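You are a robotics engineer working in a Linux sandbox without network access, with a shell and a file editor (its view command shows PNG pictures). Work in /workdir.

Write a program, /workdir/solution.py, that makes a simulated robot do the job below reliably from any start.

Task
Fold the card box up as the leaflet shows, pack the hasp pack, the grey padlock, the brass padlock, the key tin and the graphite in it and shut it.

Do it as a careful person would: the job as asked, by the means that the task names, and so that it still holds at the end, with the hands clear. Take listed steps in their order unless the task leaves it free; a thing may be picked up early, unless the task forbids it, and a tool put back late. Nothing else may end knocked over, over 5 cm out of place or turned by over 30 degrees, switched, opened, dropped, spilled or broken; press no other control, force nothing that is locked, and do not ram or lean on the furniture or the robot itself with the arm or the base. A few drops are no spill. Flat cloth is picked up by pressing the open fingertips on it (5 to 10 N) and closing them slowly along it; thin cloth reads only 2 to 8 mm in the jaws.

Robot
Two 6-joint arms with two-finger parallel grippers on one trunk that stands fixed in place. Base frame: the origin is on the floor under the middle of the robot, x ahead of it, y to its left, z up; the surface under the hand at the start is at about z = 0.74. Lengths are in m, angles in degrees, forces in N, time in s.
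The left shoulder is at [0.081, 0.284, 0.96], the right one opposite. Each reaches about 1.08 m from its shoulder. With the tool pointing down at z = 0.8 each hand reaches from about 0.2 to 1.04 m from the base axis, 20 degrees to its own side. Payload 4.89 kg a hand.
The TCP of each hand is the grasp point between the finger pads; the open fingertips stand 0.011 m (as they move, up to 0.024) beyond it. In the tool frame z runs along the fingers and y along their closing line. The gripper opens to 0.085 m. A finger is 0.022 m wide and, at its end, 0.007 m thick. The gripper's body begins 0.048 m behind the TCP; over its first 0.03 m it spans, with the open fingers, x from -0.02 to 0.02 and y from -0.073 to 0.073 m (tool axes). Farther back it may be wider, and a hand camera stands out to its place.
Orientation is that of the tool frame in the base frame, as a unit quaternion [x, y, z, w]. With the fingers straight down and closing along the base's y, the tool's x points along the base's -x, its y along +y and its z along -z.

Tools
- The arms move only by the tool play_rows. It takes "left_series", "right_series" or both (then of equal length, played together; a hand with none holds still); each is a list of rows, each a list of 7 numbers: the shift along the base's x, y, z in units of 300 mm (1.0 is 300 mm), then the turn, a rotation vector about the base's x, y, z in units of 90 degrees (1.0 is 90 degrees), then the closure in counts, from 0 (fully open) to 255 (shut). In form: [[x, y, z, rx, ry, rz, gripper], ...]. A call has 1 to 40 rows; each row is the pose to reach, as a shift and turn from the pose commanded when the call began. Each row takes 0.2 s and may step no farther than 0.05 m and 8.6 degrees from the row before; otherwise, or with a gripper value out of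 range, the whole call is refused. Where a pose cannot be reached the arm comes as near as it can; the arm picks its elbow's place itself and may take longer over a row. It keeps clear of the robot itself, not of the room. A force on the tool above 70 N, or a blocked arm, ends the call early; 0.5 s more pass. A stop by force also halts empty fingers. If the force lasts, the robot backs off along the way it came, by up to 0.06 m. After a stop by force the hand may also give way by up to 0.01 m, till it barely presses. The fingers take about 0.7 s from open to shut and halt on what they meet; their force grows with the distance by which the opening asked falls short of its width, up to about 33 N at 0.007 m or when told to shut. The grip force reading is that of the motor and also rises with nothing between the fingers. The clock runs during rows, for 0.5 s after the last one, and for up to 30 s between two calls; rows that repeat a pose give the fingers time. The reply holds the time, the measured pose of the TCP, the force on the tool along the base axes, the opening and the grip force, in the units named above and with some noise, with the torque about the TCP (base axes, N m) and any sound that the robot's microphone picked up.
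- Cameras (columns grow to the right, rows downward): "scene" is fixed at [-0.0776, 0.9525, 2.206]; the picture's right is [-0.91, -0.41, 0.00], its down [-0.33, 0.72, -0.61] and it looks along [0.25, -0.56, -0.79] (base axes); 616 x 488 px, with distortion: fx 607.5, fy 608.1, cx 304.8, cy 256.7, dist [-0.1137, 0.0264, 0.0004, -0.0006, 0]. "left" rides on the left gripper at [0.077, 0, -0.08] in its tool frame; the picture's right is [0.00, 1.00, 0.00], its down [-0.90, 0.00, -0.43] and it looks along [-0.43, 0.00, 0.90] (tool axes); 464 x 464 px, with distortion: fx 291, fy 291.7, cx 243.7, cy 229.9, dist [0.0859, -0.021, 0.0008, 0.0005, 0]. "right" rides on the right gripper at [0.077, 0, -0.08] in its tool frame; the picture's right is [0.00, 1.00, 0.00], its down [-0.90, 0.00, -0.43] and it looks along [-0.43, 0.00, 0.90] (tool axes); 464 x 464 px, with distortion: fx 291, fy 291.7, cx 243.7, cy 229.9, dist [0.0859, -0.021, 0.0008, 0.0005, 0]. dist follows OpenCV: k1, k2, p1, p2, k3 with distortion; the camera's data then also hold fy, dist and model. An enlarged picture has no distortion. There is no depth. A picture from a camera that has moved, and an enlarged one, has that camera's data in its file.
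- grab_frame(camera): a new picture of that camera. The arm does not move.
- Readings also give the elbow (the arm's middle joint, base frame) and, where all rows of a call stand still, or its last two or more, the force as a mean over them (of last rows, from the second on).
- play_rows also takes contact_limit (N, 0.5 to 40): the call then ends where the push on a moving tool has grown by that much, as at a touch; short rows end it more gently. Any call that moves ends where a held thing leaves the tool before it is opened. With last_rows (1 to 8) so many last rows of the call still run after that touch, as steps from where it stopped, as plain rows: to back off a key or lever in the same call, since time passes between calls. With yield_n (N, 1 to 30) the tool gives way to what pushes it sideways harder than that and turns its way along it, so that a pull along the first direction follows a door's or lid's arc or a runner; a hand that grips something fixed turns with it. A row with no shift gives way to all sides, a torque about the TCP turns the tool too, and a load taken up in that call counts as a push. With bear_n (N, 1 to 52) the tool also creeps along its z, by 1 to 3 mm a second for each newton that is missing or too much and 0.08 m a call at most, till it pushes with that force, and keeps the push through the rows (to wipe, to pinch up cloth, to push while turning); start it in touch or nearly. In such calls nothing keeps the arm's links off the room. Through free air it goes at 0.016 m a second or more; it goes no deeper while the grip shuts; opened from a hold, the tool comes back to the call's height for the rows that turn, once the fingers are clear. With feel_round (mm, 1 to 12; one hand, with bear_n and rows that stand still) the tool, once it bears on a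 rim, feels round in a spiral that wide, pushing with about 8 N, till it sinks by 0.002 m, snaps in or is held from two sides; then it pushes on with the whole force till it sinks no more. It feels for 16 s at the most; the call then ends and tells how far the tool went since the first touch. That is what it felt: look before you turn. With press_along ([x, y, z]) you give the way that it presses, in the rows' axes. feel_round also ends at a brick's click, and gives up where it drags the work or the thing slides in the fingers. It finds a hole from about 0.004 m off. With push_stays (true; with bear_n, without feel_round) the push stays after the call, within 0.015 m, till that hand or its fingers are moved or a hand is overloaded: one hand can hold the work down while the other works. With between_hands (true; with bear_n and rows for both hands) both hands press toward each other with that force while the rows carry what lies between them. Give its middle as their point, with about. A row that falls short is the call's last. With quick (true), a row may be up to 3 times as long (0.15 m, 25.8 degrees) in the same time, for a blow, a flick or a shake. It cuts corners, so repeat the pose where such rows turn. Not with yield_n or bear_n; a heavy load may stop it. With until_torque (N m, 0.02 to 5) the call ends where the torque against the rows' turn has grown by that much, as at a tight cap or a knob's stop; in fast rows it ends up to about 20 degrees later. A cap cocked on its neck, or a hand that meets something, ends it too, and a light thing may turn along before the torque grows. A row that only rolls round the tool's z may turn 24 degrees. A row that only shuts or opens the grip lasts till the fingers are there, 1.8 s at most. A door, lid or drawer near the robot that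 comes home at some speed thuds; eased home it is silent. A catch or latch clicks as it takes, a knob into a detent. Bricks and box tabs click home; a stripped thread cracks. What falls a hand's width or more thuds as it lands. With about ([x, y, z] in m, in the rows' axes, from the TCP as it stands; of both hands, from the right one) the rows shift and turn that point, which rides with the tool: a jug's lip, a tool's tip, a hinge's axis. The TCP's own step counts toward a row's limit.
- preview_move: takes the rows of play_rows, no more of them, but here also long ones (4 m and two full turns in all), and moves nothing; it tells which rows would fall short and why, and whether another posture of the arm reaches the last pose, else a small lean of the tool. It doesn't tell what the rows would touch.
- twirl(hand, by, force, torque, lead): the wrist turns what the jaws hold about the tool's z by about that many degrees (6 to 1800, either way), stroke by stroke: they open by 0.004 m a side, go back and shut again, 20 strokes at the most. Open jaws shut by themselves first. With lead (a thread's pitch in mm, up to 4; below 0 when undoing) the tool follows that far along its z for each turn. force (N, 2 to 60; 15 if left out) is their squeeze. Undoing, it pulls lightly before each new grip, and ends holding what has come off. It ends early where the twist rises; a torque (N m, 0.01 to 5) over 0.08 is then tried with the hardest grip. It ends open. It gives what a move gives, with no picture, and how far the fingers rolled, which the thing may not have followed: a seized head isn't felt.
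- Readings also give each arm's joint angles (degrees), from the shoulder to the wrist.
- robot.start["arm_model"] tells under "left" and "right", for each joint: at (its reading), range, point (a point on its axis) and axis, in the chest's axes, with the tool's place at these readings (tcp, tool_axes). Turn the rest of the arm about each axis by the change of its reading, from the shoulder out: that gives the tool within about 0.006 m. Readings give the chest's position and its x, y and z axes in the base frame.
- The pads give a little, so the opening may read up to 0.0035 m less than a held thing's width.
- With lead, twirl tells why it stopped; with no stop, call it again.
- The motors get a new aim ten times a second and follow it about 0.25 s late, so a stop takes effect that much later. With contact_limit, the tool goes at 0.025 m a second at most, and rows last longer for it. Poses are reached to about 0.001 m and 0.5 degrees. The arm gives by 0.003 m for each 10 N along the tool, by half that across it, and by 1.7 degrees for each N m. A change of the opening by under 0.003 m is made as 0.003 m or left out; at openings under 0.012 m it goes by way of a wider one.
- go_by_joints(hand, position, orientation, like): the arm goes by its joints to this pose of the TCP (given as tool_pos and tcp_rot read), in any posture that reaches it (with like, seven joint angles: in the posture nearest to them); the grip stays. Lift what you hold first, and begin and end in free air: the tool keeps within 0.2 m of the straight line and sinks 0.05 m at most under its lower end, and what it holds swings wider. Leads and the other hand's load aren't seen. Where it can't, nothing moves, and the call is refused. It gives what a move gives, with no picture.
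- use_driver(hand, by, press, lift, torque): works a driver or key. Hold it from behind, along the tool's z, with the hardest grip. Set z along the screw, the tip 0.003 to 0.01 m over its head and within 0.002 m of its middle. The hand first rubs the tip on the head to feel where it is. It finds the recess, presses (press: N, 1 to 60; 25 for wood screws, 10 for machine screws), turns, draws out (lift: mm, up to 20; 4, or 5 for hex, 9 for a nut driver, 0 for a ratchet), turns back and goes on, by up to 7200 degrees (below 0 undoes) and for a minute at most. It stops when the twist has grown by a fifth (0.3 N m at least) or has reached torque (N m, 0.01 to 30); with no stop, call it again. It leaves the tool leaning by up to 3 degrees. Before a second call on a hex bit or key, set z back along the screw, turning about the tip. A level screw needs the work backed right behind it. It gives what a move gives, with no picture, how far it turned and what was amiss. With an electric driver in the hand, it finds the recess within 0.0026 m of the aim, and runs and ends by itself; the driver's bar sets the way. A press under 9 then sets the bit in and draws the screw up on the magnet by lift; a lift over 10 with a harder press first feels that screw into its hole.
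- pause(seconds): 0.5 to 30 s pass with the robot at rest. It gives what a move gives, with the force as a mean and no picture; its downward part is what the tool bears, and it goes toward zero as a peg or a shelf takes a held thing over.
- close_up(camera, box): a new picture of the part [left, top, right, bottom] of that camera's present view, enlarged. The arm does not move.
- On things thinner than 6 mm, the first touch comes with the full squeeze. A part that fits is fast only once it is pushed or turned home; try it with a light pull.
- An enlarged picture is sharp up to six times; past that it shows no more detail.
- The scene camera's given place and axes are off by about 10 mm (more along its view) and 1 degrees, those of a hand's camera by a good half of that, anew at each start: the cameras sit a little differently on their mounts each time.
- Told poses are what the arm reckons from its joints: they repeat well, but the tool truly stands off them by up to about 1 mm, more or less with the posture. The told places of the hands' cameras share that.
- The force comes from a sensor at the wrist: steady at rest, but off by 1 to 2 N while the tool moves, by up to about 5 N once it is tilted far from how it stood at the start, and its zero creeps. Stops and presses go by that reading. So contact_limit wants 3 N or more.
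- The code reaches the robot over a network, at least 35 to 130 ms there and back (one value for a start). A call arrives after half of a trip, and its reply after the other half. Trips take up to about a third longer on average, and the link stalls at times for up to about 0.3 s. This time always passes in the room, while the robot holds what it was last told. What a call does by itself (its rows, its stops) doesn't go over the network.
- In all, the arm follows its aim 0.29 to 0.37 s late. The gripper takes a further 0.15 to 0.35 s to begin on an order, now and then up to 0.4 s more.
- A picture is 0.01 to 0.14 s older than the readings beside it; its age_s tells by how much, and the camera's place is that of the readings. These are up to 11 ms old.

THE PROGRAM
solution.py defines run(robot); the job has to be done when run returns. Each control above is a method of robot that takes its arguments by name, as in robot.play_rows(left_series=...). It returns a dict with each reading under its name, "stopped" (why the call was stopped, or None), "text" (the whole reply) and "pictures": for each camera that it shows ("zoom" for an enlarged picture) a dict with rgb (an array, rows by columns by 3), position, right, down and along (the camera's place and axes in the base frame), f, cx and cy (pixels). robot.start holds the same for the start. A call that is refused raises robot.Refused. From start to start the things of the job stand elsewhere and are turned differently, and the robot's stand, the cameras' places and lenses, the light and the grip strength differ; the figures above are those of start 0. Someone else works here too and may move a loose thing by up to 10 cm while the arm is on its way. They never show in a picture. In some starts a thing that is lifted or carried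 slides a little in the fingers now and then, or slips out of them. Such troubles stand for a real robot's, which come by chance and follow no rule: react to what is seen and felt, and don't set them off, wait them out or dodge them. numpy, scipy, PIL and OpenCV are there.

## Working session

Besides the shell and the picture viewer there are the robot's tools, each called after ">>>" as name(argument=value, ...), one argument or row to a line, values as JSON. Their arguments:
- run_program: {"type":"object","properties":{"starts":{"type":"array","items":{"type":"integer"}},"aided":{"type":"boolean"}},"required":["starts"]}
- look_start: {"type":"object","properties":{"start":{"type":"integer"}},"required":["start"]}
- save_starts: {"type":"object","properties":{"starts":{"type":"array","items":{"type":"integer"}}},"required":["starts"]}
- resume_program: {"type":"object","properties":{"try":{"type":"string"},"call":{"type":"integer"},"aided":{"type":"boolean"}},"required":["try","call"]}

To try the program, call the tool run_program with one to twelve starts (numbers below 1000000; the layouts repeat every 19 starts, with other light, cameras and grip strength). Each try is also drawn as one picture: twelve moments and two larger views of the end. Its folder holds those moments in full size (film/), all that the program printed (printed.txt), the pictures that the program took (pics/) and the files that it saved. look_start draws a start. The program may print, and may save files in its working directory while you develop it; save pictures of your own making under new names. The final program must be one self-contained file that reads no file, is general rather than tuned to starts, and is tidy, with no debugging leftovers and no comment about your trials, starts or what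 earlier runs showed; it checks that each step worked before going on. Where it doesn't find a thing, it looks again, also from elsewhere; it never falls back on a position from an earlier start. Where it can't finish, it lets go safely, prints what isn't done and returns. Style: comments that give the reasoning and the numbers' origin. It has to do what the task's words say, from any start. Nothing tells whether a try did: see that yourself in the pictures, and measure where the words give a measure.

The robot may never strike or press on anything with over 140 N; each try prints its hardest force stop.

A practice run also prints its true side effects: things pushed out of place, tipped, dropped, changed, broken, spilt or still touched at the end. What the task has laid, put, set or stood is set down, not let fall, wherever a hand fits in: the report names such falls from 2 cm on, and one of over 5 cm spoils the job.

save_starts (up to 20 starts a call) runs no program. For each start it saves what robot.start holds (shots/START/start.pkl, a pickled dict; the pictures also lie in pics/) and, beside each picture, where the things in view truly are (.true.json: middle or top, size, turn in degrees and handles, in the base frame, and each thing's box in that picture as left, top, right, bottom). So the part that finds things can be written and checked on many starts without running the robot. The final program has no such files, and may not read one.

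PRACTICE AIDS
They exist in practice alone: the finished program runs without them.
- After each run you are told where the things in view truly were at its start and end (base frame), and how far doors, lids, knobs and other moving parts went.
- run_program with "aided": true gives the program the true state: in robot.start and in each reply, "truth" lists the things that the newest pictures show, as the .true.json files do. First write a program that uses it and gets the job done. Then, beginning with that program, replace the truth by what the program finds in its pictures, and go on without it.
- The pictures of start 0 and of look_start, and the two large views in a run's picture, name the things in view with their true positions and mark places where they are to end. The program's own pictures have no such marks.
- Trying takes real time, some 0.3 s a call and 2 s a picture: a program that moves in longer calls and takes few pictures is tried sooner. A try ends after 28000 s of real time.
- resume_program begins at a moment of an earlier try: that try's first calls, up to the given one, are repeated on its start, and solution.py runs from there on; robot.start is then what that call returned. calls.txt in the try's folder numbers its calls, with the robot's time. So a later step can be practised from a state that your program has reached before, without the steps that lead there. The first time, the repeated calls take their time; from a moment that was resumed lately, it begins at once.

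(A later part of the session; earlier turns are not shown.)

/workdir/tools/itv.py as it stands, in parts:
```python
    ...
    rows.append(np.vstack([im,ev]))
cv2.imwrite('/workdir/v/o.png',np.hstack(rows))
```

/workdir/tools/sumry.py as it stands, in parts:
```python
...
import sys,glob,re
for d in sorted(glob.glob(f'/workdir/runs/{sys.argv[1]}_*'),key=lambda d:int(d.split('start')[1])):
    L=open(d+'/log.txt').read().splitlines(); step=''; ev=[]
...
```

>>> run_program(
  starts=[608,632,653,676,696,718,739,755,776,788,804,827],
)

```text
start 608: the program ran to its end; ended at 838 s after 400 calls; force stops 0; side effects: none; picture: runs/070_start608/film.png
truly, at the start (base frame, m): card box middle [0.438, -0.195, 0.741], turned 169.0 degrees; hasp pack middle [0.356, 0.266, 0.76], turned 28.0 degrees; card box inside top [0.438, -0.197, 0.743], turned 169.0 degrees; grey padlock middle [0.465, 0.227, 0.76], turned 28.0 degrees; brass padlock middle [0.388, 0.184, 0.759], turned 28.0 degrees; key tin middle [0.431, 0.344, 0.76], turned 28.0 degrees; graphite middle [0.33, 0.331, 0.76], turned 28.0 degrees; box leaflet middle [0.705, -0.211, 0.873], turned -95.0 degrees; card box left front ear middle [0.584, -0.106, 0.741], turned to -0.0 degrees (shut 90.0, open 0.0); card box left side middle [0.562, -0.219, 0.741], turned to 0.0 degrees (shut 90.0, open 0.0); card box front wall middle [0.46, -0.083, 0.741], turned to -0.0 degrees (shut 90.0, open 0.0); card box wall top middle [0.466, -0.056, 0.741], turned to -0.0 degrees (shut 90.0, open 0.0); card box inner wall middle [0.471, -0.029, 0.741], turned to -0.0 degrees (shut 90.0, open 0.0); card box left back ear middle [0.54, -0.33, 0.741], turned to 0.0 degrees (shut 90.0, open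 0.0); card box back wall middle [0.417, -0.306, 0.741], turned to -0.0 degrees (shut 90.0, open 0.0); card box right side middle [0.315, -0.17, 0.741], turned to 0.0 degrees (shut 90.0, open 0.0)
truly, at the end (base frame, m): card box inside top [0.484, -0.143, 0.743], turned 179.0 degrees; card box wall top middle [0.485, -0.055, 0.79], turned to 92.1 degrees (shut 90.0, open 0.0); box leaflet middle [0.705, -0.211, 0.873], turned -95.0 degrees; card box back wall middle [0.483, -0.23, 0.766], turned to 90.0 degrees (shut 90.0, open 0.0); card box lid middle [0.484, -0.146, 0.787], turned to 92.3 degrees (shut 90.0, open 0.0); card box front wall middle [0.485, -0.052, 0.766], turned to 89.4 degrees (shut 90.0, open 0.0); card box inner wall middle [0.485, -0.059, 0.766], turned to 87.0 degrees (shut 90.0, open 0.0); card box lid flap middle [0.485, -0.062, 0.764], turned to 87.9 degrees (shut 90.0, open 0.0); card box left lid wing middle [0.579, -0.145, 0.768], turned to 94.4 degrees (shut 90.0, open 0.0); card box left side middle [0.586, -0.142, 0.766], turned to 89.4 degrees (shut 90.0, open 0.0); card box right lid wing middle [0.388, -0.142, 0.768], turned to 94.4 degrees (shut 90.0, open 0.0); card box right side middle [0.382, -0.14, 0.766], turned to 89.4 degrees (shut 90.0, open 0.0); shed set board middle [0.395, 0.273, 0.745], turned 28.0 degrees
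truly, parts that move: card box left front ear turns from 90 (shut) to 0 (open) degrees: -0 at the start, -26 to 153.1 on the way, 89.6 at the end; card box left side turns from 90 (shut) to 0 (open) degrees: 0 at the start, 0 to 145.5 on the way, 89.4 at the end; card box front wall turns from 90 (shut) to 0 (open) degrees: -0 at the start, -0 to 90.6 on the way, 89.4 at the end; card box wall top turns from 90 (shut) to 0 (open) degrees: -0 at the start, -0 to 95 on the way, 92.1 at the end; card box inner wall turns from 90 (shut) to 0 (open) degrees: -0 at the start, -0 to 123.5 on the way, 87 at the end; card box left back ear turns from 90 (shut) to 0 (open) degrees: 0 at the start, -26 to 156.1 on the way, 89.6 at the end; card box back wall turns from 90 (shut) to 0 (open) degrees: -0 at the start, -0.8 to 90.5 on the way, 90 at the end; card box right side turns from 90 (shut) to 0 (open) degrees: 0 at the start, 0 to 145.8 on the way, 89.4 at the end
The box is folded, packed and shut.

start 632: the program ran to its end; ended at 785 s after 380 calls; force stops 0; side effects: none; picture: runs/070_start632/film.png
truly, at the start (base frame, m): card box middle [0.56, -0.276, 0.741], turned 150.0 degrees; hasp pack middle [0.587, 0.206, 0.76], turned -99.0 degrees; card box inside top [0.559, -0.278, 0.743], turned 150.0 degrees; grey padlock middle [0.491, 0.142, 0.76], turned -99.0 degrees; brass padlock middle [0.502, 0.23, 0.759], turned -99.0 degrees; key tin middle [0.604, 0.1, 0.76], turned -99.0 degrees; graphite middle [0.655, 0.188, 0.76], turned -99.0 degrees; card box front wall middle [0.617, -0.178, 0.741], turned to -0.0 degrees (shut 90.0, open 0.0); card box wall top middle [0.631, -0.154, 0.741], turned to -0.0 degrees (shut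 90.0, open 0.0); shed set board middle [0.57, 0.171, 0.745], turned -99.0 degrees; card box left front ear middle [0.727, -0.24, 0.741], turned to -0.0 degrees (shut 90.0, open 0.0); card box inner wall middle [0.645, -0.13, 0.741], turned to -0.0 degrees (shut 90.0, open 0.0); card box left side middle [0.669, -0.339, 0.741], turned to 0.0 degrees (shut 90.0, open 0.0); card box right front ear middle [0.508, -0.114, 0.741], turned to -0.0 degrees (shut 90.0, open 0.0); card box right side middle [0.451, -0.213, 0.741], turned to 0.0 degrees (shut 90.0, open 0.0); card box back wall middle [0.503, -0.375, 0.741], turned to -0.0 degrees (shut 90.0, open 0.0)
truly, at the end (base frame, m): card box inside top [0.564, -0.141, 0.743], turned 180.0 degrees; card box wall top middle [0.565, -0.054, 0.79], turned to 91.1 degrees (shut 90.0, open 0.0); card box back wall middle [0.564, -0.229, 0.766], turned to 90.0 degrees (shut 90.0, open 0.0); card box front wall middle [0.565, -0.05, 0.766], turned to 89.4 degrees (shut 90.0, open 0.0); card box lid middle [0.564, -0.145, 0.787], turned to 92.3 degrees (shut 90.0, open 0.0); card box inner wall middle [0.565, -0.058, 0.766], turned to 88.0 degrees (shut 90.0, open 0.0); card box lid flap middle [0.565, -0.061, 0.764], turned to 87.9 degrees (shut 90.0, open 0.0); card box left lid wing middle [0.66, -0.143, 0.768], turned to 94.4 degrees (shut 90.0, open 0.0); card box left side middle [0.666, -0.14, 0.766], turned to 89.4 degrees (shut 90.0, open 0.0); card box right lid wing middle [0.469, -0.142, 0.768], turned to 93.7 degrees (shut 90.0, open 0.0); card box right side middle [0.463, -0.139, 0.766], turned to 89.4 degrees (shut 90.0, open 0.0); shed set board middle [0.57, 0.171, 0.745], turned -99.0 degrees; box leaflet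 middle [0.912, -0.3, 0.873], turned -76.0 degrees
truly, parts that move: card box front wall turns from 90 (shut) to 0 (open) degrees: -0 at the start, -0 to 90.6 on the way, 89.4 at the end; card box wall top turns from 90 (shut) to 0 (open) degrees: -0 at the start, -0 to 95 on the way, 91.1 at the end; card box left front ear turns from 90 (shut) to 0 (open) degrees: -0 at the start, -26.9 to 153.8 on the way, 89.6 at the end; card box inner wall turns from 90 (shut) to 0 (open) degrees: -0 at the start, -0 to 122.3 on the way, 88 at the end; card box left side turns from 90 (shut) to 0 (open) degrees: 0 at the start, 0 to 145.8 on the way, 89.4 at the end; card box right front ear turns from 90 (shut) to 0 (open) degrees: -0 at the start, -26.5 to 153.6 on the way, 89.6 at the end; card box right side turns from 90 (shut) to 0 (open) degrees: 0 at the start, 0 to 145.6 on the way, 89.4 at the end; card box back wall turns from 90 (shut) to 0 (open) degrees: -0 at the start, -0.4 to 90.5 on the way, 90 at the end
The box is folded, packed and shut.

start 653: the program ran to its end; ended at 795 s after 371 calls; force stops 0; side effects: none; picture: runs/070_start653/film.png
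truly, at the start (base frame, m): card box middle [0.455, -0.202, 0.741], turned 175.0 degrees; hasp pack middle [0.593, 0.303, 0.76], turned -44.0 degrees; card box inside top [0.455, -0.203, 0.743], turned 175.0 degrees; grey padlock middle [0.59, 0.187, 0.76], turned -44.0 degrees; brass padlock middle [0.525, 0.246, 0.759], turned -44.0 degrees; key tin middle [0.69, 0.255, 0.76], turned -44.0 degrees; graphite middle [0.647, 0.348, 0.76], turned -44.0 degrees; shed set board middle [0.612, 0.268, 0.745], turned -44.0 degrees; card box left front ear middle [0.59, -0.097, 0.741], turned to -0.0 degrees (shut 90.0, open 0.0); card box front wall middle [0.464, -0.088, 0.741], turned to -0.0 degrees (shut 90.0, open 0.0); card box wall top middle [0.466, -0.06, 0.741], turned to -0.0 degrees (shut 90.0, open 0.0); card box inner wall middle [0.469, -0.033, 0.741], turned to -0.0 degrees (shut 90.0, open 0.0); card box left side middle [0.58, -0.212, 0.741], turned to 0.0 degrees (shut 90.0, open 0.0); box leaflet middle [0.805, -0.199, 0.873], turned -78.0 degrees; card box right front ear middle [0.339, -0.077, 0.741], turned to -0.0 degrees (shut 90.0, open 0.0); card box left back ear middle [0.571, -0.325, 0.741], turned to 0.0 degrees (shut 90.0, open 0.0)
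truly, at the end (base frame, m): card box inside top [0.509, -0.161, 0.743], turned 180.0 degrees; card box wall top middle [0.51, -0.073, 0.79], turned to 93.3 degrees (shut 90.0, open 0.0); card box back wall middle [0.509, -0.249, 0.766], turned to 88.2 degrees (shut 90.0, open 0.0); card box front wall middle [0.51, -0.07, 0.766], turned to 89.4 degrees (shut 90.0, open 0.0); card box lid middle [0.509, -0.165, 0.787], turned to 93.9 degrees (shut 90.0, open 0.0); card box inner wall middle [0.51, -0.077, 0.766], turned to 85.9 degrees (shut 90.0, open 0.0); card box lid flap middle [0.51, -0.081, 0.764], turned to 85.9 degrees (shut 90.0, open 0.0); card box left lid wing middle [0.605, -0.163, 0.768], turned to 94.0 degrees (shut 90.0, open 0.0); card box left side middle [0.611, -0.159, 0.766], turned to 89.5 degrees (shut 90.0, open 0.0); box leaflet middle [0.805, -0.199, 0.873], turned -78.0 degrees; card box right lid wing middle [0.413, -0.162, 0.768], turned to 93.8 degrees (shut 90.0, open 0.0); card box right side middle [0.408, -0.158, 0.766], turned to 89.8 degrees (shut 90.0, open 0.0); shed set board middle [0.612, 0.268, 0.745], turned -44.0 degrees
truly, parts that move: card box left front ear turns from 90 (shut) to 0 (open) degrees: -0 at the start, -27.4 to 154.8 on the way, 89.6 at the end; card box front wall turns from 90 (shut) to 0 (open) degrees: -0 at the start, -0 to 90.6 on the way, 89.4 at the end; card box wall top turns from 90 (shut) to 0 (open) degrees: -0 at the start, -0 to 95 on the way, 93.3 at the end; card box inner wall turns from 90 (shut) to 0 (open) degrees: -0 at the start, -0 to 123.4 on the way, 85.9 at the end; card box left side turns from 90 (shut) to 0 (open) degrees: 0 at the start, 0 to 145.9 on the way, 89.5 at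 the end; card box right front ear turns from 90 (shut) to 0 (open) degrees: -0 at the start, -26 to 154.2 on the way, 89.6 at the end; card box left back ear turns from 90 (shut) to 0 (open) degrees: 0 at the start, -27.3 to 157.3 on the way, 89.5 at the end; card box back wall turns from 90 (shut) to 0 (open) degrees: -0 at the start, -0.7 to 90.5 on the way, 88.2 at the end
The box is folded, packed and shut.

start 676: the program ran to its end; ended at 806 s after 374 calls; force stops 0; side effects: none; picture: runs/070_start676/film.png
truly, at the start (base frame, m): card box middle [0.44, -0.231, 0.741], turned 150.0 degrees; hasp pack middle [0.299, 0.197, 0.76], turned 7.0 degrees; card box inside top [0.439, -0.233, 0.743], turned 150.0 degrees; grey padlock middle [0.387, 0.121, 0.76], turned 7.0 degrees; brass padlock middle [0.299, 0.109, 0.759], turned 7.0 degrees; key tin middle [0.397, 0.242, 0.76], turned 7.0 degrees; graphite middle [0.299, 0.267, 0.76], turned 7.0 degrees; box leaflet middle [0.753, -0.13, 0.873], turned -82.0 degrees; card box wall top middle [0.51, -0.108, 0.741], turned to -0.0 degrees (shut 90.0, open 0.0); card box front wall middle [0.496, -0.132, 0.741], turned to -0.0 degrees (shut 90.0, open 0.0); card box inner wall middle [0.524, -0.084, 0.741], turned to -0.0 degrees (shut 90.0, open 0.0); card box left front ear middle [0.606, -0.194, 0.741], turned to -0.0 degrees (shut 90.0, open 0.0); card box left side middle [0.549, -0.294, 0.741], turned to 0.0 degrees (shut 90.0, open 0.0); card box right front ear middle [0.388, -0.069, 0.741], turned to -0.0 degrees (shut 90.0, open 0.0); card box right side middle [0.33, -0.169, 0.741], turned to 0.0 degrees (shut 90.0, open 0.0); shed set board middle [0.338, 0.19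, 0.745], turned 7.0 degrees
truly, at the end (base frame, m): card box inside top [0.503, -0.158, 0.743], turned 179.0 degrees; card box wall top middle [0.504, -0.071, 0.791], turned to 89.5 degrees (shut 90.0, open 0.0); card box back wall middle [0.503, -0.246, 0.766], turned to 90.0 degrees (shut 90.0, open 0.0); card box front wall middle [0.504, -0.067, 0.766], turned to 89.4 degrees (shut 90.0, open 0.0); card box lid middle [0.503, -0.162, 0.787], turned to 92.3 degrees (shut 90.0, open 0.0); card box inner wall middle [0.504, -0.074, 0.767], turned to 89.7 degrees (shut 90.0, open 0.0); card box lid flap middle [0.504, -0.078, 0.764], turned to 87.9 degrees (shut 90.0, open 0.0); card box left lid wing middle [0.599, -0.16, 0.768], turned to 95.1 degrees (shut 90.0, open 0.0); box leaflet middle [0.753, -0.13, 0.873], turned -82.0 degrees; card box left side middle [0.605, -0.158, 0.766], turned to 89.4 degrees (shut 90.0, open 0.0); card box right lid wing middle [0.408, -0.158, 0.768], turned to 93.8 degrees (shut 90.0, open 0.0); card box right side middle [0.402, -0.156, 0.766], turned to 89.4 degrees (shut 90.0, open 0.0); shed set board middle [0.338, 0.19, 0.745], turned 7.0 degrees
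truly, parts that move: card box wall top turns from 90 (shut) to 0 (open) degrees: -0 at the start, -0 to 94.8 on the way, 89.5 at the end; card box front wall turns from 90 (shut) to 0 (open) degrees: -0 at the start, -0 to 90.6 on the way, 89.4 at the end; card box inner wall turns from 90 (shut) to 0 (open) degrees: -0 at the start, -0 to 122.8 on the way, 89.7 at the end; card box left front ear turns from 90 (shut) to 0 (open) degrees: -0 at the start, -26.9 to 153.9 on the way, 89.6 at the end; card box left side turns from 90 (shut) to 0 (open) degrees: 0 at the start, 0 to 145.8 on the way, 89.4 at the end; card box right front ear turns from 90 (shut) to 0 (open) degrees: -0 at the start, -27.9 to 154.4 on the way, 89.6 at the end; card box right side turns from 90 (shut) to 0 (open) degrees: 0 at the start, 0 to 146.5 on the way, 89.4 at the end; card box left back ear turns from 90 (shut) to 0 (open) degrees: 0 at the start, -26.9 to 155.7 on the way, 89.6 at the end
The box is folded, packed and shut.

start 696: the program ran to its end; ended at 920 s after 440 calls; force stops 1, the hardest at 70 N; side effects: none; picture: runs/070_start696/film.png
truly, at the start (base frame, m): card box middle [0.408, -0.21, 0.741], turned 158.0 degrees; hasp pack middle [0.555, 0.17, 0.76], turned -180.0 degrees; card box inside top [0.407, -0.212, 0.743], turned 158.0 degrees; grey padlock middle [0.477, 0.255, 0.76], turned -180.0 degrees; brass padlock middle [0.565, 0.258, 0.759], turned -180.0 degrees; key tin middle [0.452, 0.136, 0.76], turned -180.0 degrees; graphite middle [0.548, 0.1, 0.76], turned -180.0 degrees; card box left front ear middle [0.567, -0.15, 0.741], turned to -0.0 degrees (shut 90.0, open 0.0); box leaflet middle [0.769, -0.163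, 0.873], turned -92.0 degrees; card box wall top middle [0.46, -0.079, 0.741], turned to -0.0 degrees (shut 90.0, open 0.0); card box front wall middle [0.45, -0.105, 0.741], turned to -0.0 degrees (shut 90.0, open 0.0); card box inner wall middle [0.47, -0.053, 0.741], turned to -0.0 degrees (shut 90.0, open 0.0); card box left side middle [0.525, -0.257, 0.741], turned to 0.0 degrees (shut 90.0, open 0.0); shed set board middle [0.517, 0.182, 0.745], turned -180.0 degrees; card box right front ear middle [0.333, -0.057, 0.741], turned to -0.0 degrees (shut 90.0, open 0.0); card box left back ear middle [0.483, -0.362, 0.741], turned to 0.0 degrees (shut 90.0, open 0.0)
truly, at the end (base frame, m): card box inside top [0.5, -0.141, 0.743], turned 180.0 degrees; card box wall top middle [0.5, -0.053, 0.79], turned to 92.9 degrees (shut 90.0, open 0.0); card box back wall middle [0.5, -0.229, 0.766], turned to 89.0 degrees (shut 90.0, open 0.0); card box lid middle [0.5, -0.145, 0.787], turned to 93.2 degrees (shut 90.0, open 0.0); card box front wall middle [0.501, -0.05, 0.766], turned to 89.4 degrees (shut 90.0, open 0.0); card box inner wall middle [0.5, -0.057, 0.766], turned to 86.2 degrees (shut 90.0, open 0.0); card box lid flap middle [0.5, -0.061, 0.764], turned to 86.8 degrees (shut 90.0, open 0.0); card box left lid wing middle [0.596, -0.143, 0.768], turned to 93.9 degrees (shut 90.0, open 0.0); card box left side middle [0.602, -0.14, 0.766], turned to 89.5 degrees (shut 90.0, open 0.0); box leaflet middle [0.769, -0.163, 0.873], turned -92.0 degrees; card box right lid wing middle [0.404, -0.142, 0.768], turned to 94.3 degrees (shut 90.0, open 0.0); card box right side middle [0.398, -0.139, 0.766], turned to 89.5 degrees (shut 90.0, open 0.0); shed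 set board middle [0.517, 0.182, 0.745], turned -180.0 degrees
truly, parts that move: card box left front ear turns from 90 (shut) to 0 (open) degrees: -0 at the start, -26.9 to 153.3 on the way, 89.6 at the end; card box wall top turns from 90 (shut) to 0 (open) degrees: -0 at the start, -0 to 94.7 on the way, 92.9 at the end; card box front wall turns from 90 (shut) to 0 (open) degrees: -0 at the start, -0 to 90.6 on the way, 89.4 at the end; card box inner wall turns from 90 (shut) to 0 (open) degrees: -0 at the start, -0 to 121.6 on the way, 86.2 at the end; card box left side turns from 90 (shut) to 0 (open) degrees: 0 at the start, 0 to 145.8 on the way, 89.5 at the end; card box right front ear turns from 90 (shut) to 0 (open) degrees: -0 at the start, -13.5 to 154.5 on the way, 89.6 at the end; card box left back ear turns from 90 (shut) to 0 (open) degrees: 0 at the start, -26.9 to 154.2 on the way, 89.5 at the end; card box back wall turns from 90 (shut) to 0 (open) degrees: -0 at the start, -0.2 to 90.5 on the way, 89 at the end
Starting the step again: stopped in row 5 (left hand): the force on the tool passed its limit at 70 N (the readings are from after the stop); the commanded pose is now the measured one
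The box is folded, packed and shut.

start 718: the program ran to its end; ended at 831 s after 391 calls; force stops 0; side effects: none; picture: runs/070_start718/film.png
truly, at the start (base frame, m): card box middle [0.482, -0.174, 0.741], turned -167.0 degrees; hasp pack middle [0.654, 0.168, 0.76], turned -105.0 degrees; card box inside top [0.482, -0.176, 0.743], turned -167.0 degrees; grey padlock middle [0.551, 0.115, 0.76], turned -105.0 degrees; brass padlock middle [0.572, 0.201, 0.759], turned -105.0 degrees; key tin middle [0.659, 0.06, 0.76], turned -105.0 degrees; graphite middle [0.72, 0.142, 0.76], turned -105.0 degrees; card box left side middle [0.605, -0.146, 0.741], turned to 0.0 degrees (shut 90.0, open 0.0); card box front wall middle [0.457, -0.063, 0.741], turned to -0.0 degrees (shut 90.0, open 0.0); card box left front ear middle [0.579, -0.034, 0.741], turned to -0.0 degrees (shut 90.0, open 0.0); shed set board middle [0.633, 0.135, 0.745], turned -105.0 degrees; card box back wall middle [0.507, -0.285, 0.741], turned to -0.0 degrees (shut 90.0, open 0.0); card box left back ear middle [0.63, -0.257, 0.741], turned to 0.0 degrees (shut 90.0, open 0.0); card box wall top middle [0.451, -0.036, 0.741], turned to -0.0 degrees (shut 90.0, open 0.0); card box inner wall middle [0.445, -0.009, 0.741], turned to -0.0 degrees (shut 90.0, open 0.0); card box right side middle [0.359, -0.202, 0.741], turned to 0.0 degrees (shut 90.0, open 0.0)
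truly, at the end (base frame, m): card box inside top [0.516, -0.162, 0.743], turned 180.0 degrees; card box wall top middle [0.516, -0.074, 0.79], turned to 90.9 degrees (shut 90.0, open 0.0); card box back wall middle [0.516, -0.249, 0.766], turned to 90.0 degrees (shut 90.0, open 0.0); card box front wall middle [0.516, -0.071, 0.766], turned to 89.4 degrees (shut 90.0, open 0.0); card box inner wall middle [0.516, -0.078, 0.766], turned to 88.3 degrees (shut 90.0, open 0.0); card box lid middle [0.516, -0.165, 0.787], turned to 92.3 degrees (shut 90.0, open 0.0); card box lid flap middle [0.516, -0.081, 0.764], turned to 87.9 degrees (shut 90.0, open 0.0); card box left lid wing middle [0.611, -0.163, 0.768], turned to 95.2 degrees (shut 90.0, open 0.0); card box left side middle [0.617, -0.16, 0.766], turned to 89.4 degrees (shut 90.0, open 0.0); box leaflet middle [0.834, -0.323, 0.873], turned -90.0 degrees; card box right lid wing middle [0.42, -0.163, 0.768], turned to 94.4 degrees (shut 90.0, open 0.0); shed set board middle [0.633, 0.135, 0.745], turned -105.0 degrees; card box right side middle [0.414, -0.16, 0.766], turned to 89.4 degrees (shut 90.0, open 0.0)
truly, parts that move: card box left side turns from 90 (shut) to 0 (open) degrees: 0 at the start, 0 to 145.2 on the way, 89.4 at the end; card box front wall turns from 90 (shut) to 0 (open) degrees: -0 at the start, -0 to 90.6 on the way, 89.4 at the end; card box left front ear turns from 90 (shut) to 0 (open) degrees: -0 at the start, -25.2 to 154.5 on the way, 89.6 at the end; card box back wall turns from 90 (shut) to 0 (open) degrees: -0 at the start, -0.2 to 90.5 on the way, 90 at the end; card box left back ear turns from 90 (shut) to 0 (open) degrees: 0 at the start, -25.2 to 154 on the way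, 89.6 at the end; card box wall top turns from 90 (shut) to 0 (open) degrees: -0 at the start, -0 to 95 on the way, 90.9 at the end; card box inner wall turns from 90 (shut) to 0 (open) degrees: -0 at the start, -0 to 122.9 on the way, 88.3 at the end; card box right side turns from 90 (shut) to 0 (open) degrees: 0 at the start, 0 to 146.5 on the way, 89.4 at the end
The box is folded, packed and shut.

start 739: the program ran to its end; ended at 754 s after 360 calls; force stops 0; side effects: none; picture: runs/070_start739/film.png
truly, at the start (base frame, m): card box middle [0.435, -0.168, 0.741], turned 166.0 degrees; hasp pack middle [0.537, 0.242, 0.76], turned -45.0 degrees; card box inside top [0.434, -0.17, 0.743], turned 166.0 degrees; grey padlock middle [0.533, 0.126, 0.76], turned -45.0 degrees; brass padlock middle [0.469, 0.186, 0.759], turned -45.0 degrees; key tin middle [0.634, 0.193, 0.76], turned -45.0 degrees; graphite middle [0.592, 0.286, 0.76], turned -45.0 degrees; card box left front ear middle [0.585, -0.088, 0.741], turned to -0.0 degrees (shut 90.0, open 0.0); card box left side middle [0.557, -0.2, 0.741], turned to 0.0 degrees (shut 90.0, open 0.0); card box front wall middle [0.463, -0.058, 0.741], turned to -0.0 degrees (shut 90.0, open 0.0); card box wall top middle [0.469, -0.031, 0.741], turned to -0.0 degrees (shut 90.0, open 0.0); card box inner wall middle [0.476, -0.005, 0.741], turned to -0.0 degrees (shut 90.0, open 0.0); box leaflet middle [0.832, -0.186, 0.873], turned -89.0 degrees; card box left back ear middle [0.529, -0.309, 0.741], turned to 0.0 degrees (shut 90.0, open 0.0); card box back wall middle [0.407, -0.279, 0.741], turned to -0.0 degrees (shut 90.0, open 0.0); shed set board middle [0.556, 0.206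, 0.745], turned -45.0 degrees
truly, at the end (base frame, m): card box inside top [0.507, -0.181, 0.743], turned 180.0 degrees; card box wall top middle [0.507, -0.093, 0.79], turned to 92.7 degrees (shut 90.0, open 0.0); card box back wall middle [0.506, -0.268, 0.766], turned to 89.4 degrees (shut 90.0, open 0.0); card box lid middle [0.507, -0.184, 0.787], turned to 92.8 degrees (shut 90.0, open 0.0); card box front wall middle [0.507, -0.09, 0.766], turned to 89.4 degrees (shut 90.0, open 0.0); card box inner wall middle [0.507, -0.097, 0.766], turned to 86.5 degrees (shut 90.0, open 0.0); card box lid flap middle [0.507, -0.1, 0.764], turned to 87.2 degrees (shut 90.0, open 0.0); card box left lid wing middle [0.602, -0.182, 0.768], turned to 94.6 degrees (shut 90.0, open 0.0); card box left side middle [0.608, -0.179, 0.766], turned to 89.5 degrees (shut 90.0, open 0.0); card box right lid wing middle [0.411, -0.182, 0.768], turned to 92.7 degrees (shut 90.0, open 0.0); card box right side middle [0.405, -0.179, 0.766], turned to 89.5 degrees (shut 90.0, open 0.0); box leaflet middle [0.832, -0.186, 0.873], turned -89.0 degrees; shed set board middle [0.556, 0.206, 0.745], turned -45.0 degrees
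truly, parts that move: card box left front ear turns from 90 (shut) to 0 (open) degrees: -0 at the start, -27.9 to 155.1 on the way, 89.6 at the end; card box left side turns from 90 (shut) to 0 (open) degrees: 0 at the start, 0 to 146.3 on the way, 89.5 at the end; card box front wall turns from 90 (shut) to 0 (open) degrees: -0 at the start, -0 to 90.6 on the way, 89.4 at the end; card box wall top turns from 90 (shut) to 0 (open) degrees: -0 at the start, -0 to 95 on the way, 92.7 at the end; card box inner wall turns from 90 (shut) to 0 (open) degrees: -0 at the start, -0 to 123.9 on the way, 86.5 at the end; card box left back ear turns from 90 (shut) to 0 (open) degrees: 0 at the start, -27.9 to 156.1 on the way, 89.5 at the end; card box back wall turns from 90 (shut) to 0 (open) degrees: -0 at the start, -1 to 90.5 on the way, 89.4 at the end; card box left lid wing turns from 90 (shut) to 0 (open) degrees: 0 at the start, 0 to 158.4 on the way, 94.6 at the end
The box is folded, packed and shut.

start 755: the program ran to its end; ended at 849 s after 401 calls; force stops 0; side effects: none; picture: runs/070_start755/film.png
truly, at the start (base frame, m): card box middle [0.425, -0.21, 0.741], turned -7.0 degrees; hasp pack middle [0.577, 0.236, 0.76], turned 83.0 degrees; card box inside top [0.425, -0.208, 0.743], turned -7.0 degrees; grey padlock middle [0.671, 0.304, 0.76], turned 83.0 degrees; brass padlock middle [0.663, 0.216, 0.759], turned 83.0 degrees; key tin middle [0.556, 0.343, 0.76], turned 83.0 degrees; graphite middle [0.508, 0.252, 0.76], turned 83.0 degrees; box leaflet middle [0.721, -0.2, 0.873], turned -87.0 degrees; shed set board middle [0.593, 0.273, 0.745], turned 83.0 degrees; card box right back ear middle [0.565, -0.114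, 0.741], turned to 0.0 degrees (shut 90.0, open 0.0); card box right lid wing middle [0.569, -0.001, 0.741], turned to 0.0 degrees (shut 90.0, open 0.0); card box right side middle [0.55, -0.226, 0.741], turned to 0.0 degrees (shut 90.0, open 0.0); card box back wall middle [0.44, -0.097, 0.741], turned to -0.0 degrees (shut 90.0, open 0.0); card box lid middle [0.454, 0.01, 0.741], turned to 0.0 degrees (shut 90.0, open 0.0); card box right front ear middle [0.535, -0.34, 0.741], turned to -0.0 degrees (shut 90.0, open 0.0); card box lid flap middle [0.467, 0.114, 0.741], turned to 0.0 degrees (shut 90.0, open 0.0)
truly, at the end (base frame, m): card box inside top [0.434, -0.316, 0.743], turned 0.0 degrees; card box wall top middle [0.433, -0.403, 0.79], turned to 91.0 degrees (shut 90.0, open 0.0); card box back wall middle [0.434, -0.228, 0.766], turned to 90.0 degrees (shut 90.0, open 0.0); card box lid middle [0.434, -0.312, 0.787], turned to 92.3 degrees (shut 90.0, open 0.0); card box front wall middle [0.433, -0.407, 0.766], turned to 89.4 degrees (shut 90.0, open 0.0); card box inner wall middle [0.433, -0.399, 0.766], turned to 88.2 degrees (shut 90.0, open 0.0); card box lid flap middle [0.433, -0.396, 0.764], turned to 88.0 degrees (shut 90.0, open 0.0); card box right lid wing middle [0.529, -0.315, 0.768], turned to 94.2 degrees (shut 90.0, open 0.0); card box right side middle [0.535, -0.317, 0.766], turned to 89.4 degrees (shut 90.0, open 0.0); box leaflet middle [0.721, -0.2, 0.873], turned -87.0 degrees; card box left lid wing middle [0.338, -0.315, 0.768], turned to 94.4 degrees (shut 90.0, open 0.0); card box left side middle [0.332, -0.317, 0.766], turned to 89.4 degrees (shut 90.0, open 0.0)
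truly, parts that move: card box right back ear turns from 90 (shut) to 0 (open) degrees: 0 at the start, -25.1 to 152.9 on the way, 89.6 at the end; card box right lid wing turns from 90 (shut) to 0 (open) degrees: 0 at the start, 0 to 157.9 on the way, 94.2 at the end; card box right side turns from 90 (shut) to 0 (open) degrees: 0 at the start, 0 to 145.1 on the way, 89.4 at the end; card box back wall turns from 90 (shut) to 0 (open) degrees: -0 at the start, -1 to 90.5 on the way, 90 at the end; card box lid turns from 90 (shut) to 0 (open) degrees: 0 at the start, -4.6 to 92.3 on the way, 92.3 at the end; card box right front ear turns from 90 (shut) to 0 (open) degrees: -0 at the start, -25.1 to 154.3 on the way, 89.6 at the end; card box lid flap turns from 90 (shut) to 0 (open) degrees: 0 at the start, 0 to 106.4 on the way, 88 at the end; card box front wall turns from 90 (shut) to 0 (open) degrees: -0 at the start, -0 to 90.6 on the way, 89.4 at the end
The box is folded, packed and shut.

start 776: the program ran to its end; ended at 852 s after 412 calls; force stops 0; side effects: none; picture: runs/070_start776/film.png
truly, at the start (base frame, m): card box middle [0.388, -0.232, 0.741], turned 175.0 degrees; hasp pack middle [0.597, 0.199, 0.76], turned -81.0 degrees; card box inside top [0.388, -0.234, 0.743], turned 175.0 degrees; grey padlock middle [0.525, 0.108, 0.76], turned -81.0 degrees; brass padlock middle [0.509, 0.194, 0.759], turned -81.0 degrees; key tin middle [0.646, 0.102, 0.76], turned -81.0 degrees; graphite middle [0.667, 0.202, 0.76], turned -81.0 degrees; box leaflet middle [0.742, -0.241, 0.873], turned -94.0 degrees; shed set board middle [0.591, 0.159, 0.745], turned -81.0 degrees; card box left back ear middle [0.504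, -0.356, 0.741], turned to 0.0 degrees (shut 90.0, open 0.0); card box left side middle [0.514, -0.243, 0.741], turned to 0.0 degrees (shut 90.0, open 0.0); card box left lid wing middle [0.484, -0.467, 0.741], turned to 0.0 degrees (shut 90.0, open 0.0); card box left front ear middle [0.524, -0.129, 0.741], turned to -0.0 degrees (shut 90.0, open 0.0); card box back wall middle [0.378, -0.346, 0.741], turned to -0.0 degrees (shut 90.0, open 0.0); card box inner wall middle [0.403, -0.064, 0.741], turned to -0.0 degrees (shut 90.0, open 0.0); card box lid middle [0.369, -0.454, 0.741], turned to 0.0 degrees (shut 90.0, open 0.0)
truly, at the end (base frame, m): card box inside top [0.503, -0.163, 0.743], turned 180.0 degrees; card box wall top middle [0.503, -0.075, 0.79], turned to 93.0 degrees (shut 90.0, open 0.0); box leaflet middle [0.742, -0.241, 0.873], turned -94.0 degrees; card box back wall middle [0.503, -0.251, 0.766], turned to 87.6 degrees (shut 90.0, open 0.0); card box lid middle [0.503, -0.168, 0.787], turned to 94.7 degrees (shut 90.0, open 0.0); card box front wall middle [0.503, -0.072, 0.766], turned to 89.4 degrees (shut 90.0, open 0.0); card box inner wall middle [0.503, -0.079, 0.766], turned to 86.2 degrees (shut 90.0, open 0.0); card box lid flap middle [0.503, -0.084, 0.764], turned to 85.0 degrees (shut 90.0, open 0.0); card box left lid wing middle [0.598, -0.166, 0.768], turned to 94.8 degrees (shut 90.0, open 0.0); card box left side middle [0.604, -0.161, 0.766], turned to 89.6 degrees (shut 90.0, open 0.0); card box right lid wing middle [0.406, -0.166, 0.768], turned to 91.9 degrees (shut 90.0, open 0.0); card box right side middle [0.401, -0.161, 0.766], turned to 89.6 degrees (shut 90.0, open 0.0); shed set board middle [0.591, 0.159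, 0.745], turned -81.0 degrees
truly, parts that move: card box left back ear turns from 90 (shut) to 0 (open) degrees: 0 at the start, -27.2 to 156.3 on the way, 89.4 at the end; card box left side turns from 90 (shut) to 0 (open) degrees: 0 at the start, 0 to 145.9 on the way, 89.6 at the end; card box left lid wing turns from 90 (shut) to 0 (open) degrees: 0 at the start, 0 to 158.9 on the way, 94.8 at the end; card box left front ear turns from 90 (shut) to 0 (open) degrees: -0 at the start, -27.2 to 153.1 on the way, 89.6 at the end; card box back wall turns from 90 (shut) to 0 (open) degrees: -0 at the start, -0.2 to 90.5 on the way, 87.6 at the end; card box inner wall turns from 90 (shut) to 0 (open) degrees: -0 at the start, -0 to 123.7 on the way, 86.2 at the end; card box lid turns from 90 (shut) to 0 (open) degrees: 0 at the start, -5.5 to 94.7 on the way, 94.7 at the end; card box front wall turns from 90 (shut) to 0 (open) degrees: -0 at the start, -0 to 90.6 on the way, 89.4 at the end
The box is folded, packed and shut.

start 788: the program ran to its end; ended at 810 s after 387 calls; force stops 0; side effects: none; picture: runs/070_start788/film.png
truly, at the start (base frame, m): card box middle [0.504, -0.152, 0.741], turned 163.0 degrees; hasp pack middle [0.535, 0.21, 0.76], turned -117.0 degrees; card box inside top [0.503, -0.153, 0.743], turned 163.0 degrees; grey padlock middle [0.424, 0.179, 0.76], turned -117.0 degrees; brass padlock middle [0.461, 0.259, 0.759], turned -117.0 degrees; key tin middle [0.518, 0.104, 0.76], turned -117.0 degrees; graphite middle [0.594, 0.172, 0.76], turned -117.0 degrees; card box front wall middle [0.538, -0.043, 0.741], turned to -0.0 degrees (shut 90.0, open 0.0); card box left side middle [0.624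, -0.19, 0.741], turned to 0.0 degrees (shut 90.0, open 0.0); card box wall top middle [0.546, -0.017, 0.741], turned to -0.0 degrees (shut 90.0, open 0.0); card box left front ear middle [0.659, -0.08, 0.741], turned to -0.0 degrees (shut 90.0, open 0.0); box leaflet middle [0.786, -0.199, 0.873], turned -89.0 degrees; card box inner wall middle [0.555, 0.009, 0.741], turned to -0.0 degrees (shut 90.0, open 0.0); card box back wall middle [0.47, -0.26, 0.741], turned to -0.0 degrees (shut 90.0, open 0.0); card box right side middle [0.384, -0.114, 0.741], turned to 0.0 degrees (shut 90.0, open 0.0); card box right front ear middle [0.418, -0.004, 0.741], turned to -0.0 degrees (shut 90.0, open 0.0)
truly, at the end (base frame, m): card box inside top [0.497, -0.18, 0.743], turned 179.0 degrees; card box wall top middle [0.498, -0.093, 0.79], turned to 93.0 degrees (shut 90.0, open 0.0); card box back wall middle [0.496, -0.268, 0.766], turned to 88.7 degrees (shut 90.0, open 0.0); card box lid middle [0.497, -0.185, 0.787], turned to 93.5 degrees (shut 90.0, open 0.0); card box front wall middle [0.498, -0.089, 0.766], turned to 89.4 degrees (shut 90.0, open 0.0); card box inner wall middle [0.497, -0.096, 0.766], turned to 86.2 degrees (shut 90.0, open 0.0); card box lid flap middle [0.497, -0.1, 0.764], turned to 86.4 degrees (shut 90.0, open 0.0); card box left lid wing middle [0.592, -0.183, 0.768], turned to 94.7 degrees (shut 90.0, open 0.0); card box left side middle [0.598, -0.18, 0.766], turned to 89.5 degrees (shut 90.0, open 0.0); box leaflet middle [0.786, -0.199, 0.873], turned -89.0 degrees; card box right lid wing middle [0.402, -0.181, 0.768], turned to 96.1 degrees (shut 90.0, open 0.0); card box right side middle [0.395, -0.178, 0.766], turned to 89.5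 degrees (shut 90.0, open 0.0); shed set board middle [0.507, 0.182, 0.745], turned -117.0 degrees
truly, parts that move: card box front wall turns from 90 (shut) to 0 (open) degrees: -0 at the start, -0 to 90.6 on the way, 89.4 at the end; card box left side turns from 90 (shut) to 0 (open) degrees: 0 at the start, 0 to 146.4 on the way, 89.5 at the end; card box wall top turns from 90 (shut) to 0 (open) degrees: -0 at the start, -0 to 95 on the way, 93 at the end; card box left front ear turns from 90 (shut) to 0 (open) degrees: -0 at the start, -27.9 to 153.4 on the way, 89.6 at the end; card box inner wall turns from 90 (shut) to 0 (open) degrees: -0 at the start, -0 to 122.1 on the way, 86.2 at the end; card box back wall turns from 90 (shut) to 0 (open) degrees: -0 at the start, -0.3 to 90.5 on the way, 88.7 at the end; card box right side turns from 90 (shut) to 0 (open) degrees: 0 at the start, 0 to 146.6 on the way, 89.5 at the end; card box right front ear turns from 90 (shut) to 0 (open) degrees: -0 at the start, -27.9 to 152.8 on the way, 89.6 at the end
The box is folded, packed and shut.

start 804: the program ran to its end; ended at 812 s after 392 calls; force stops 0; side effects: none; picture: runs/070_start804/film.png
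truly, at the start (base frame, m): card box middle [0.465, -0.265, 0.741], turned 141.0 degrees; hasp pack middle [0.434, 0.123, 0.76], turned 29.0 degrees; card box inside top [0.464, -0.266, 0.743], turned 141.0 degrees; grey padlock middle [0.544, 0.086, 0.76], turned 29.0 degrees; brass padlock middle [0.468, 0.041, 0.759], turned 29.0 degrees; key tin middle [0.508, 0.202, 0.76], turned 29.0 degrees; graphite middle [0.407, 0.188, 0.76], turned 29.0 degrees; card box left front ear middle [0.636, -0.255, 0.741], turned to -0.0 degrees (shut 90.0, open 0.0); card box front wall middle [0.537, -0.176, 0.741], turned to -0.0 degrees (shut 90.0, open 0.0); card box left side middle [0.564, -0.344, 0.741], turned to 0.0 degrees (shut 90.0, open 0.0); card box wall top middle [0.554, -0.155, 0.741], turned to -0.0 degrees (shut 90.0, open 0.0); card box inner wall middle [0.571, -0.133, 0.741], turned to -0.0 degrees (shut 90.0, open 0.0); shed set board middle [0.473, 0.131, 0.745], turned 29.0 degrees; box leaflet middle [0.801, -0.149, 0.873], turned -94.0 degrees; card box left back ear middle [0.492, -0.432, 0.741], turned to 0.0 degrees (shut 90.0, open 0.0); card box right front ear middle [0.439, -0.096, 0.741], turned to -0.0 degrees (shut 90.0, open 0.0)
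truly, at the end (base frame, m): card box inside top [0.504, -0.164, 0.743], turned 180.0 degrees; card box wall top middle [0.505, -0.077, 0.79], turned to 91.5 degrees (shut 90.0, open 0.0); card box back wall middle [0.504, -0.252, 0.766], turned to 90.0 degrees (shut 90.0, open 0.0); card box lid middle [0.504, -0.168, 0.787], turned to 92.3 degrees (shut 90.0, open 0.0); card box front wall middle [0.505, -0.073, 0.766], turned to 89.4 degrees (shut 90.0, open 0.0); card box inner wall middle [0.505, -0.08, 0.766], turned to 87.7 degrees (shut 90.0, open 0.0); card box lid flap middle [0.505, -0.084, 0.764], turned to 87.9 degrees (shut 90.0, open 0.0); card box left lid wing middle [0.6, -0.165, 0.768], turned to 93.7 degrees (shut 90.0, open 0.0); card box left side middle [0.606, -0.163, 0.766], turned to 89.4 degrees (shut 90.0, open 0.0); box leaflet middle [0.801, -0.149, 0.873], turned -94.0 degrees; card box right lid wing middle [0.408, -0.165, 0.768], turned to 93.7 degrees (shut 90.0, open 0.0); card box right side middle [0.403, -0.162, 0.766], turned to 89.4 degrees (shut 90.0, open 0.0); shed set board middle [0.473, 0.131, 0.745], turned 29.0 degrees
truly, parts that move: card box left front ear turns from 90 (shut) to 0 (open) degrees: -0 at the start, -27.9 to 152.8 on the way, 89.6 at the end; card box front wall turns from 90 (shut) to 0 (open) degrees: -0 at the start, -0 to 90.6 on the way, 89.4 at the end; card box left side turns from 90 (shut) to 0 (open) degrees: 0 at the start, 0 to 146.6 on the way, 89.4 at the end; card box wall top turns from 90 (shut) to 0 (open) degrees: -0 at the start, -0 to 94.7 on the way, 91.5 at the end; card box inner wall turns from 90 (shut) to 0 (open) degrees: -0 at the start, -0 to 122.7 on the way, 87.7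 at the end; card box left back ear turns from 90 (shut) to 0 (open) degrees: 0 at the start, -27.9 to 157.8 on the way, 89.6 at the end; card box right front ear turns from 90 (shut) to 0 (open) degrees: -0 at the start, -22.7 to 153.8 on the way, 89.6 at the end; card box back wall turns from 90 (shut) to 0 (open) degrees: -0 at the start, -0.2 to 90.5 on the way, 90 at the end
Starting the step again: the grey padlock was not gripped
The box is folded, packed and shut.

start 827: the program ran to its end; ended at 786 s after 388 calls; force stops 0; side effects: none; picture: runs/070_start827/film.png
truly, at the start (base frame, m): card box middle [0.431, -0.202, 0.741], turned 174.0 degrees; hasp pack middle [0.469, 0.172, 0.76], turned -157.0 degrees; card box inside top [0.431, -0.204, 0.743], turned 174.0 degrees; grey padlock middle [0.364, 0.221, 0.76], turned -157.0 degrees; brass padlock middle [0.444, 0.256, 0.759], turned -157.0 degrees; key tin middle [0.386, 0.102, 0.76], turned -157.0 degrees; graphite middle [0.488, 0.104, 0.76], turned -157.0 degrees; box leaflet middle [0.763, -0.225, 0.873], turned -103.0 degrees; card box left side middle [0.557, -0.215, 0.741], turned to 0.0 degrees (shut 90.0, open 0.0); card box left back ear middle [0.545, -0.328, 0.741], turned to 0.0 degrees (shut 90.0, open 0.0); card box left front ear middle [0.569, -0.101, 0.741], turned to -0.0 degrees (shut 90.0, open 0.0); card box back wall middle [0.42, -0.315, 0.741], turned to -0.0 degrees (shut 90.0, open 0.0); card box front wall middle [0.443, -0.089, 0.741], turned to -0.0 degrees (shut 90.0, open 0.0); card box wall top middle [0.446, -0.061, 0.741], turned to -0.0 degrees (shut 90.0, open 0.0); card box left lid wing middle [0.524, -0.438, 0.741],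 turned to 0.0 degrees (shut 90.0, open 0.0); card box inner wall middle [0.449, -0.034, 0.741], turned to -0.0 degrees (shut 90.0, open 0.0)
truly, at the end (base frame, m): card box inside top [0.502, -0.162, 0.743], turned 180.0 degrees; card box wall top middle [0.503, -0.074, 0.791], turned to 90.4 degrees (shut 90.0, open 0.0); card box back wall middle [0.502, -0.249, 0.766], turned to 90.0 degrees (shut 90.0, open 0.0); card box lid middle [0.502, -0.165, 0.787], turned to 92.3 degrees (shut 90.0, open 0.0); card box front wall middle [0.503, -0.071, 0.766], turned to 89.4 degrees (shut 90.0, open 0.0); card box inner wall middle [0.503, -0.078, 0.766], turned to 88.7 degrees (shut 90.0, open 0.0); card box lid flap middle [0.503, -0.082, 0.764], turned to 87.9 degrees (shut 90.0, open 0.0); box leaflet middle [0.763, -0.225, 0.873], turned -103.0 degrees; card box left lid wing middle [0.598, -0.163, 0.768], turned to 94.2 degrees (shut 90.0, open 0.0); card box left side middle [0.604, -0.161, 0.766], turned to 89.4 degrees (shut 90.0, open 0.0); card box right lid wing middle [0.407, -0.162, 0.768], turned to 94.4 degrees (shut 90.0, open 0.0); card box right side middle [0.401, -0.16, 0.766], turned to 89.4 degrees (shut 90.0, open 0.0); shed set board middle [0.429, 0.168, 0.745], turned -157.0 degrees
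truly, parts that move: card box left side turns from 90 (shut) to 0 (open) degrees: 0 at the start, 0 to 145.5 on the way, 89.4 at the end; card box left back ear turns from 90 (shut) to 0 (open) degrees: 0 at the start, -25.9 to 155.5 on the way, 89.6 at the end; card box left front ear turns from 90 (shut) to 0 (open) degrees: -0 at the start, -26 to 153.2 on the way, 89.6 at the end; card box back wall turns from 90 (shut) to 0 (open) degrees: -0 at the start, -0.2 to 90.5 on the way, 90 at the end; card box front wall turns from 90 (shut) to 0 (open) degrees: -0 at the start, -0 to 90.6 on the way, 89.4 at the end; card box wall top turns from 90 (shut) to 0 (open) degrees: -0 at the start, -0 to 94.6 on the way, 90.4 at the end; card box left lid wing turns from 90 (shut) to 0 (open) degrees: 0 at the start, 0 to 157.8 on the way, 94.2 at the end; card box inner wall turns from 90 (shut) to 0 (open) degrees: -0 at the start, -0 to 123.2 on the way, 88.7 at the end
The box is folded, packed and shut.
```

```bash
cd /workdir
cat > tools/inside.py <<'E'
"""inside.py RUN : the last low picture of the left camera (after the last thing is packed) of each start"""
import sys,glob,json,cv2,numpy as np
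ims=[]
for d in sorted(glob.glob(f'/workdir/runs/{sys.argv[1]}_*'),key=lambda d:int(d.split('start')[1])):
    fs=[f for f in sorted(glob.glob(d+'/pics/*_left.json')) if 'true' not in f]
    rs={f.split('/')[-1][:3] for f in glob.glob(d+'/pics/*_right.json')}
    alone=[f for f in fs if not {'%03d'%(int(f.split('/')[-1][:3])+k) for k in(-1,1)}&rs]
    im=cv2.resize(cv2.imread(alone[-1][:-5]+'.png')[20:400,42:422],(340,340),interpolation=cv2.INTER_AREA)
    cv2.putText(im,d.split('start')[1],(5,20),0,.7,(255,255,255),2); ims.append(im)
ims+=[ims[0]*0]*(-len(ims)%4)
cv2.imwrite('/workdir/v/o.png',np.vstack([np.hstack(ims[i:i+4]) for i in range(0,len(ims),4)]))
E
python3 tools/inside.py 070; grep -n -i -B7 -A3 "limit at 70\|stopped.*70" runs/070_start696/calls.txt | cut -c1-220 | head -30; head -3 runs/070_start696/calls.txt | cut -c1-200
```

```text
1 2.3 s play_rows
2 2.4 s grab_frame
3 2.6 s grab_frame
```

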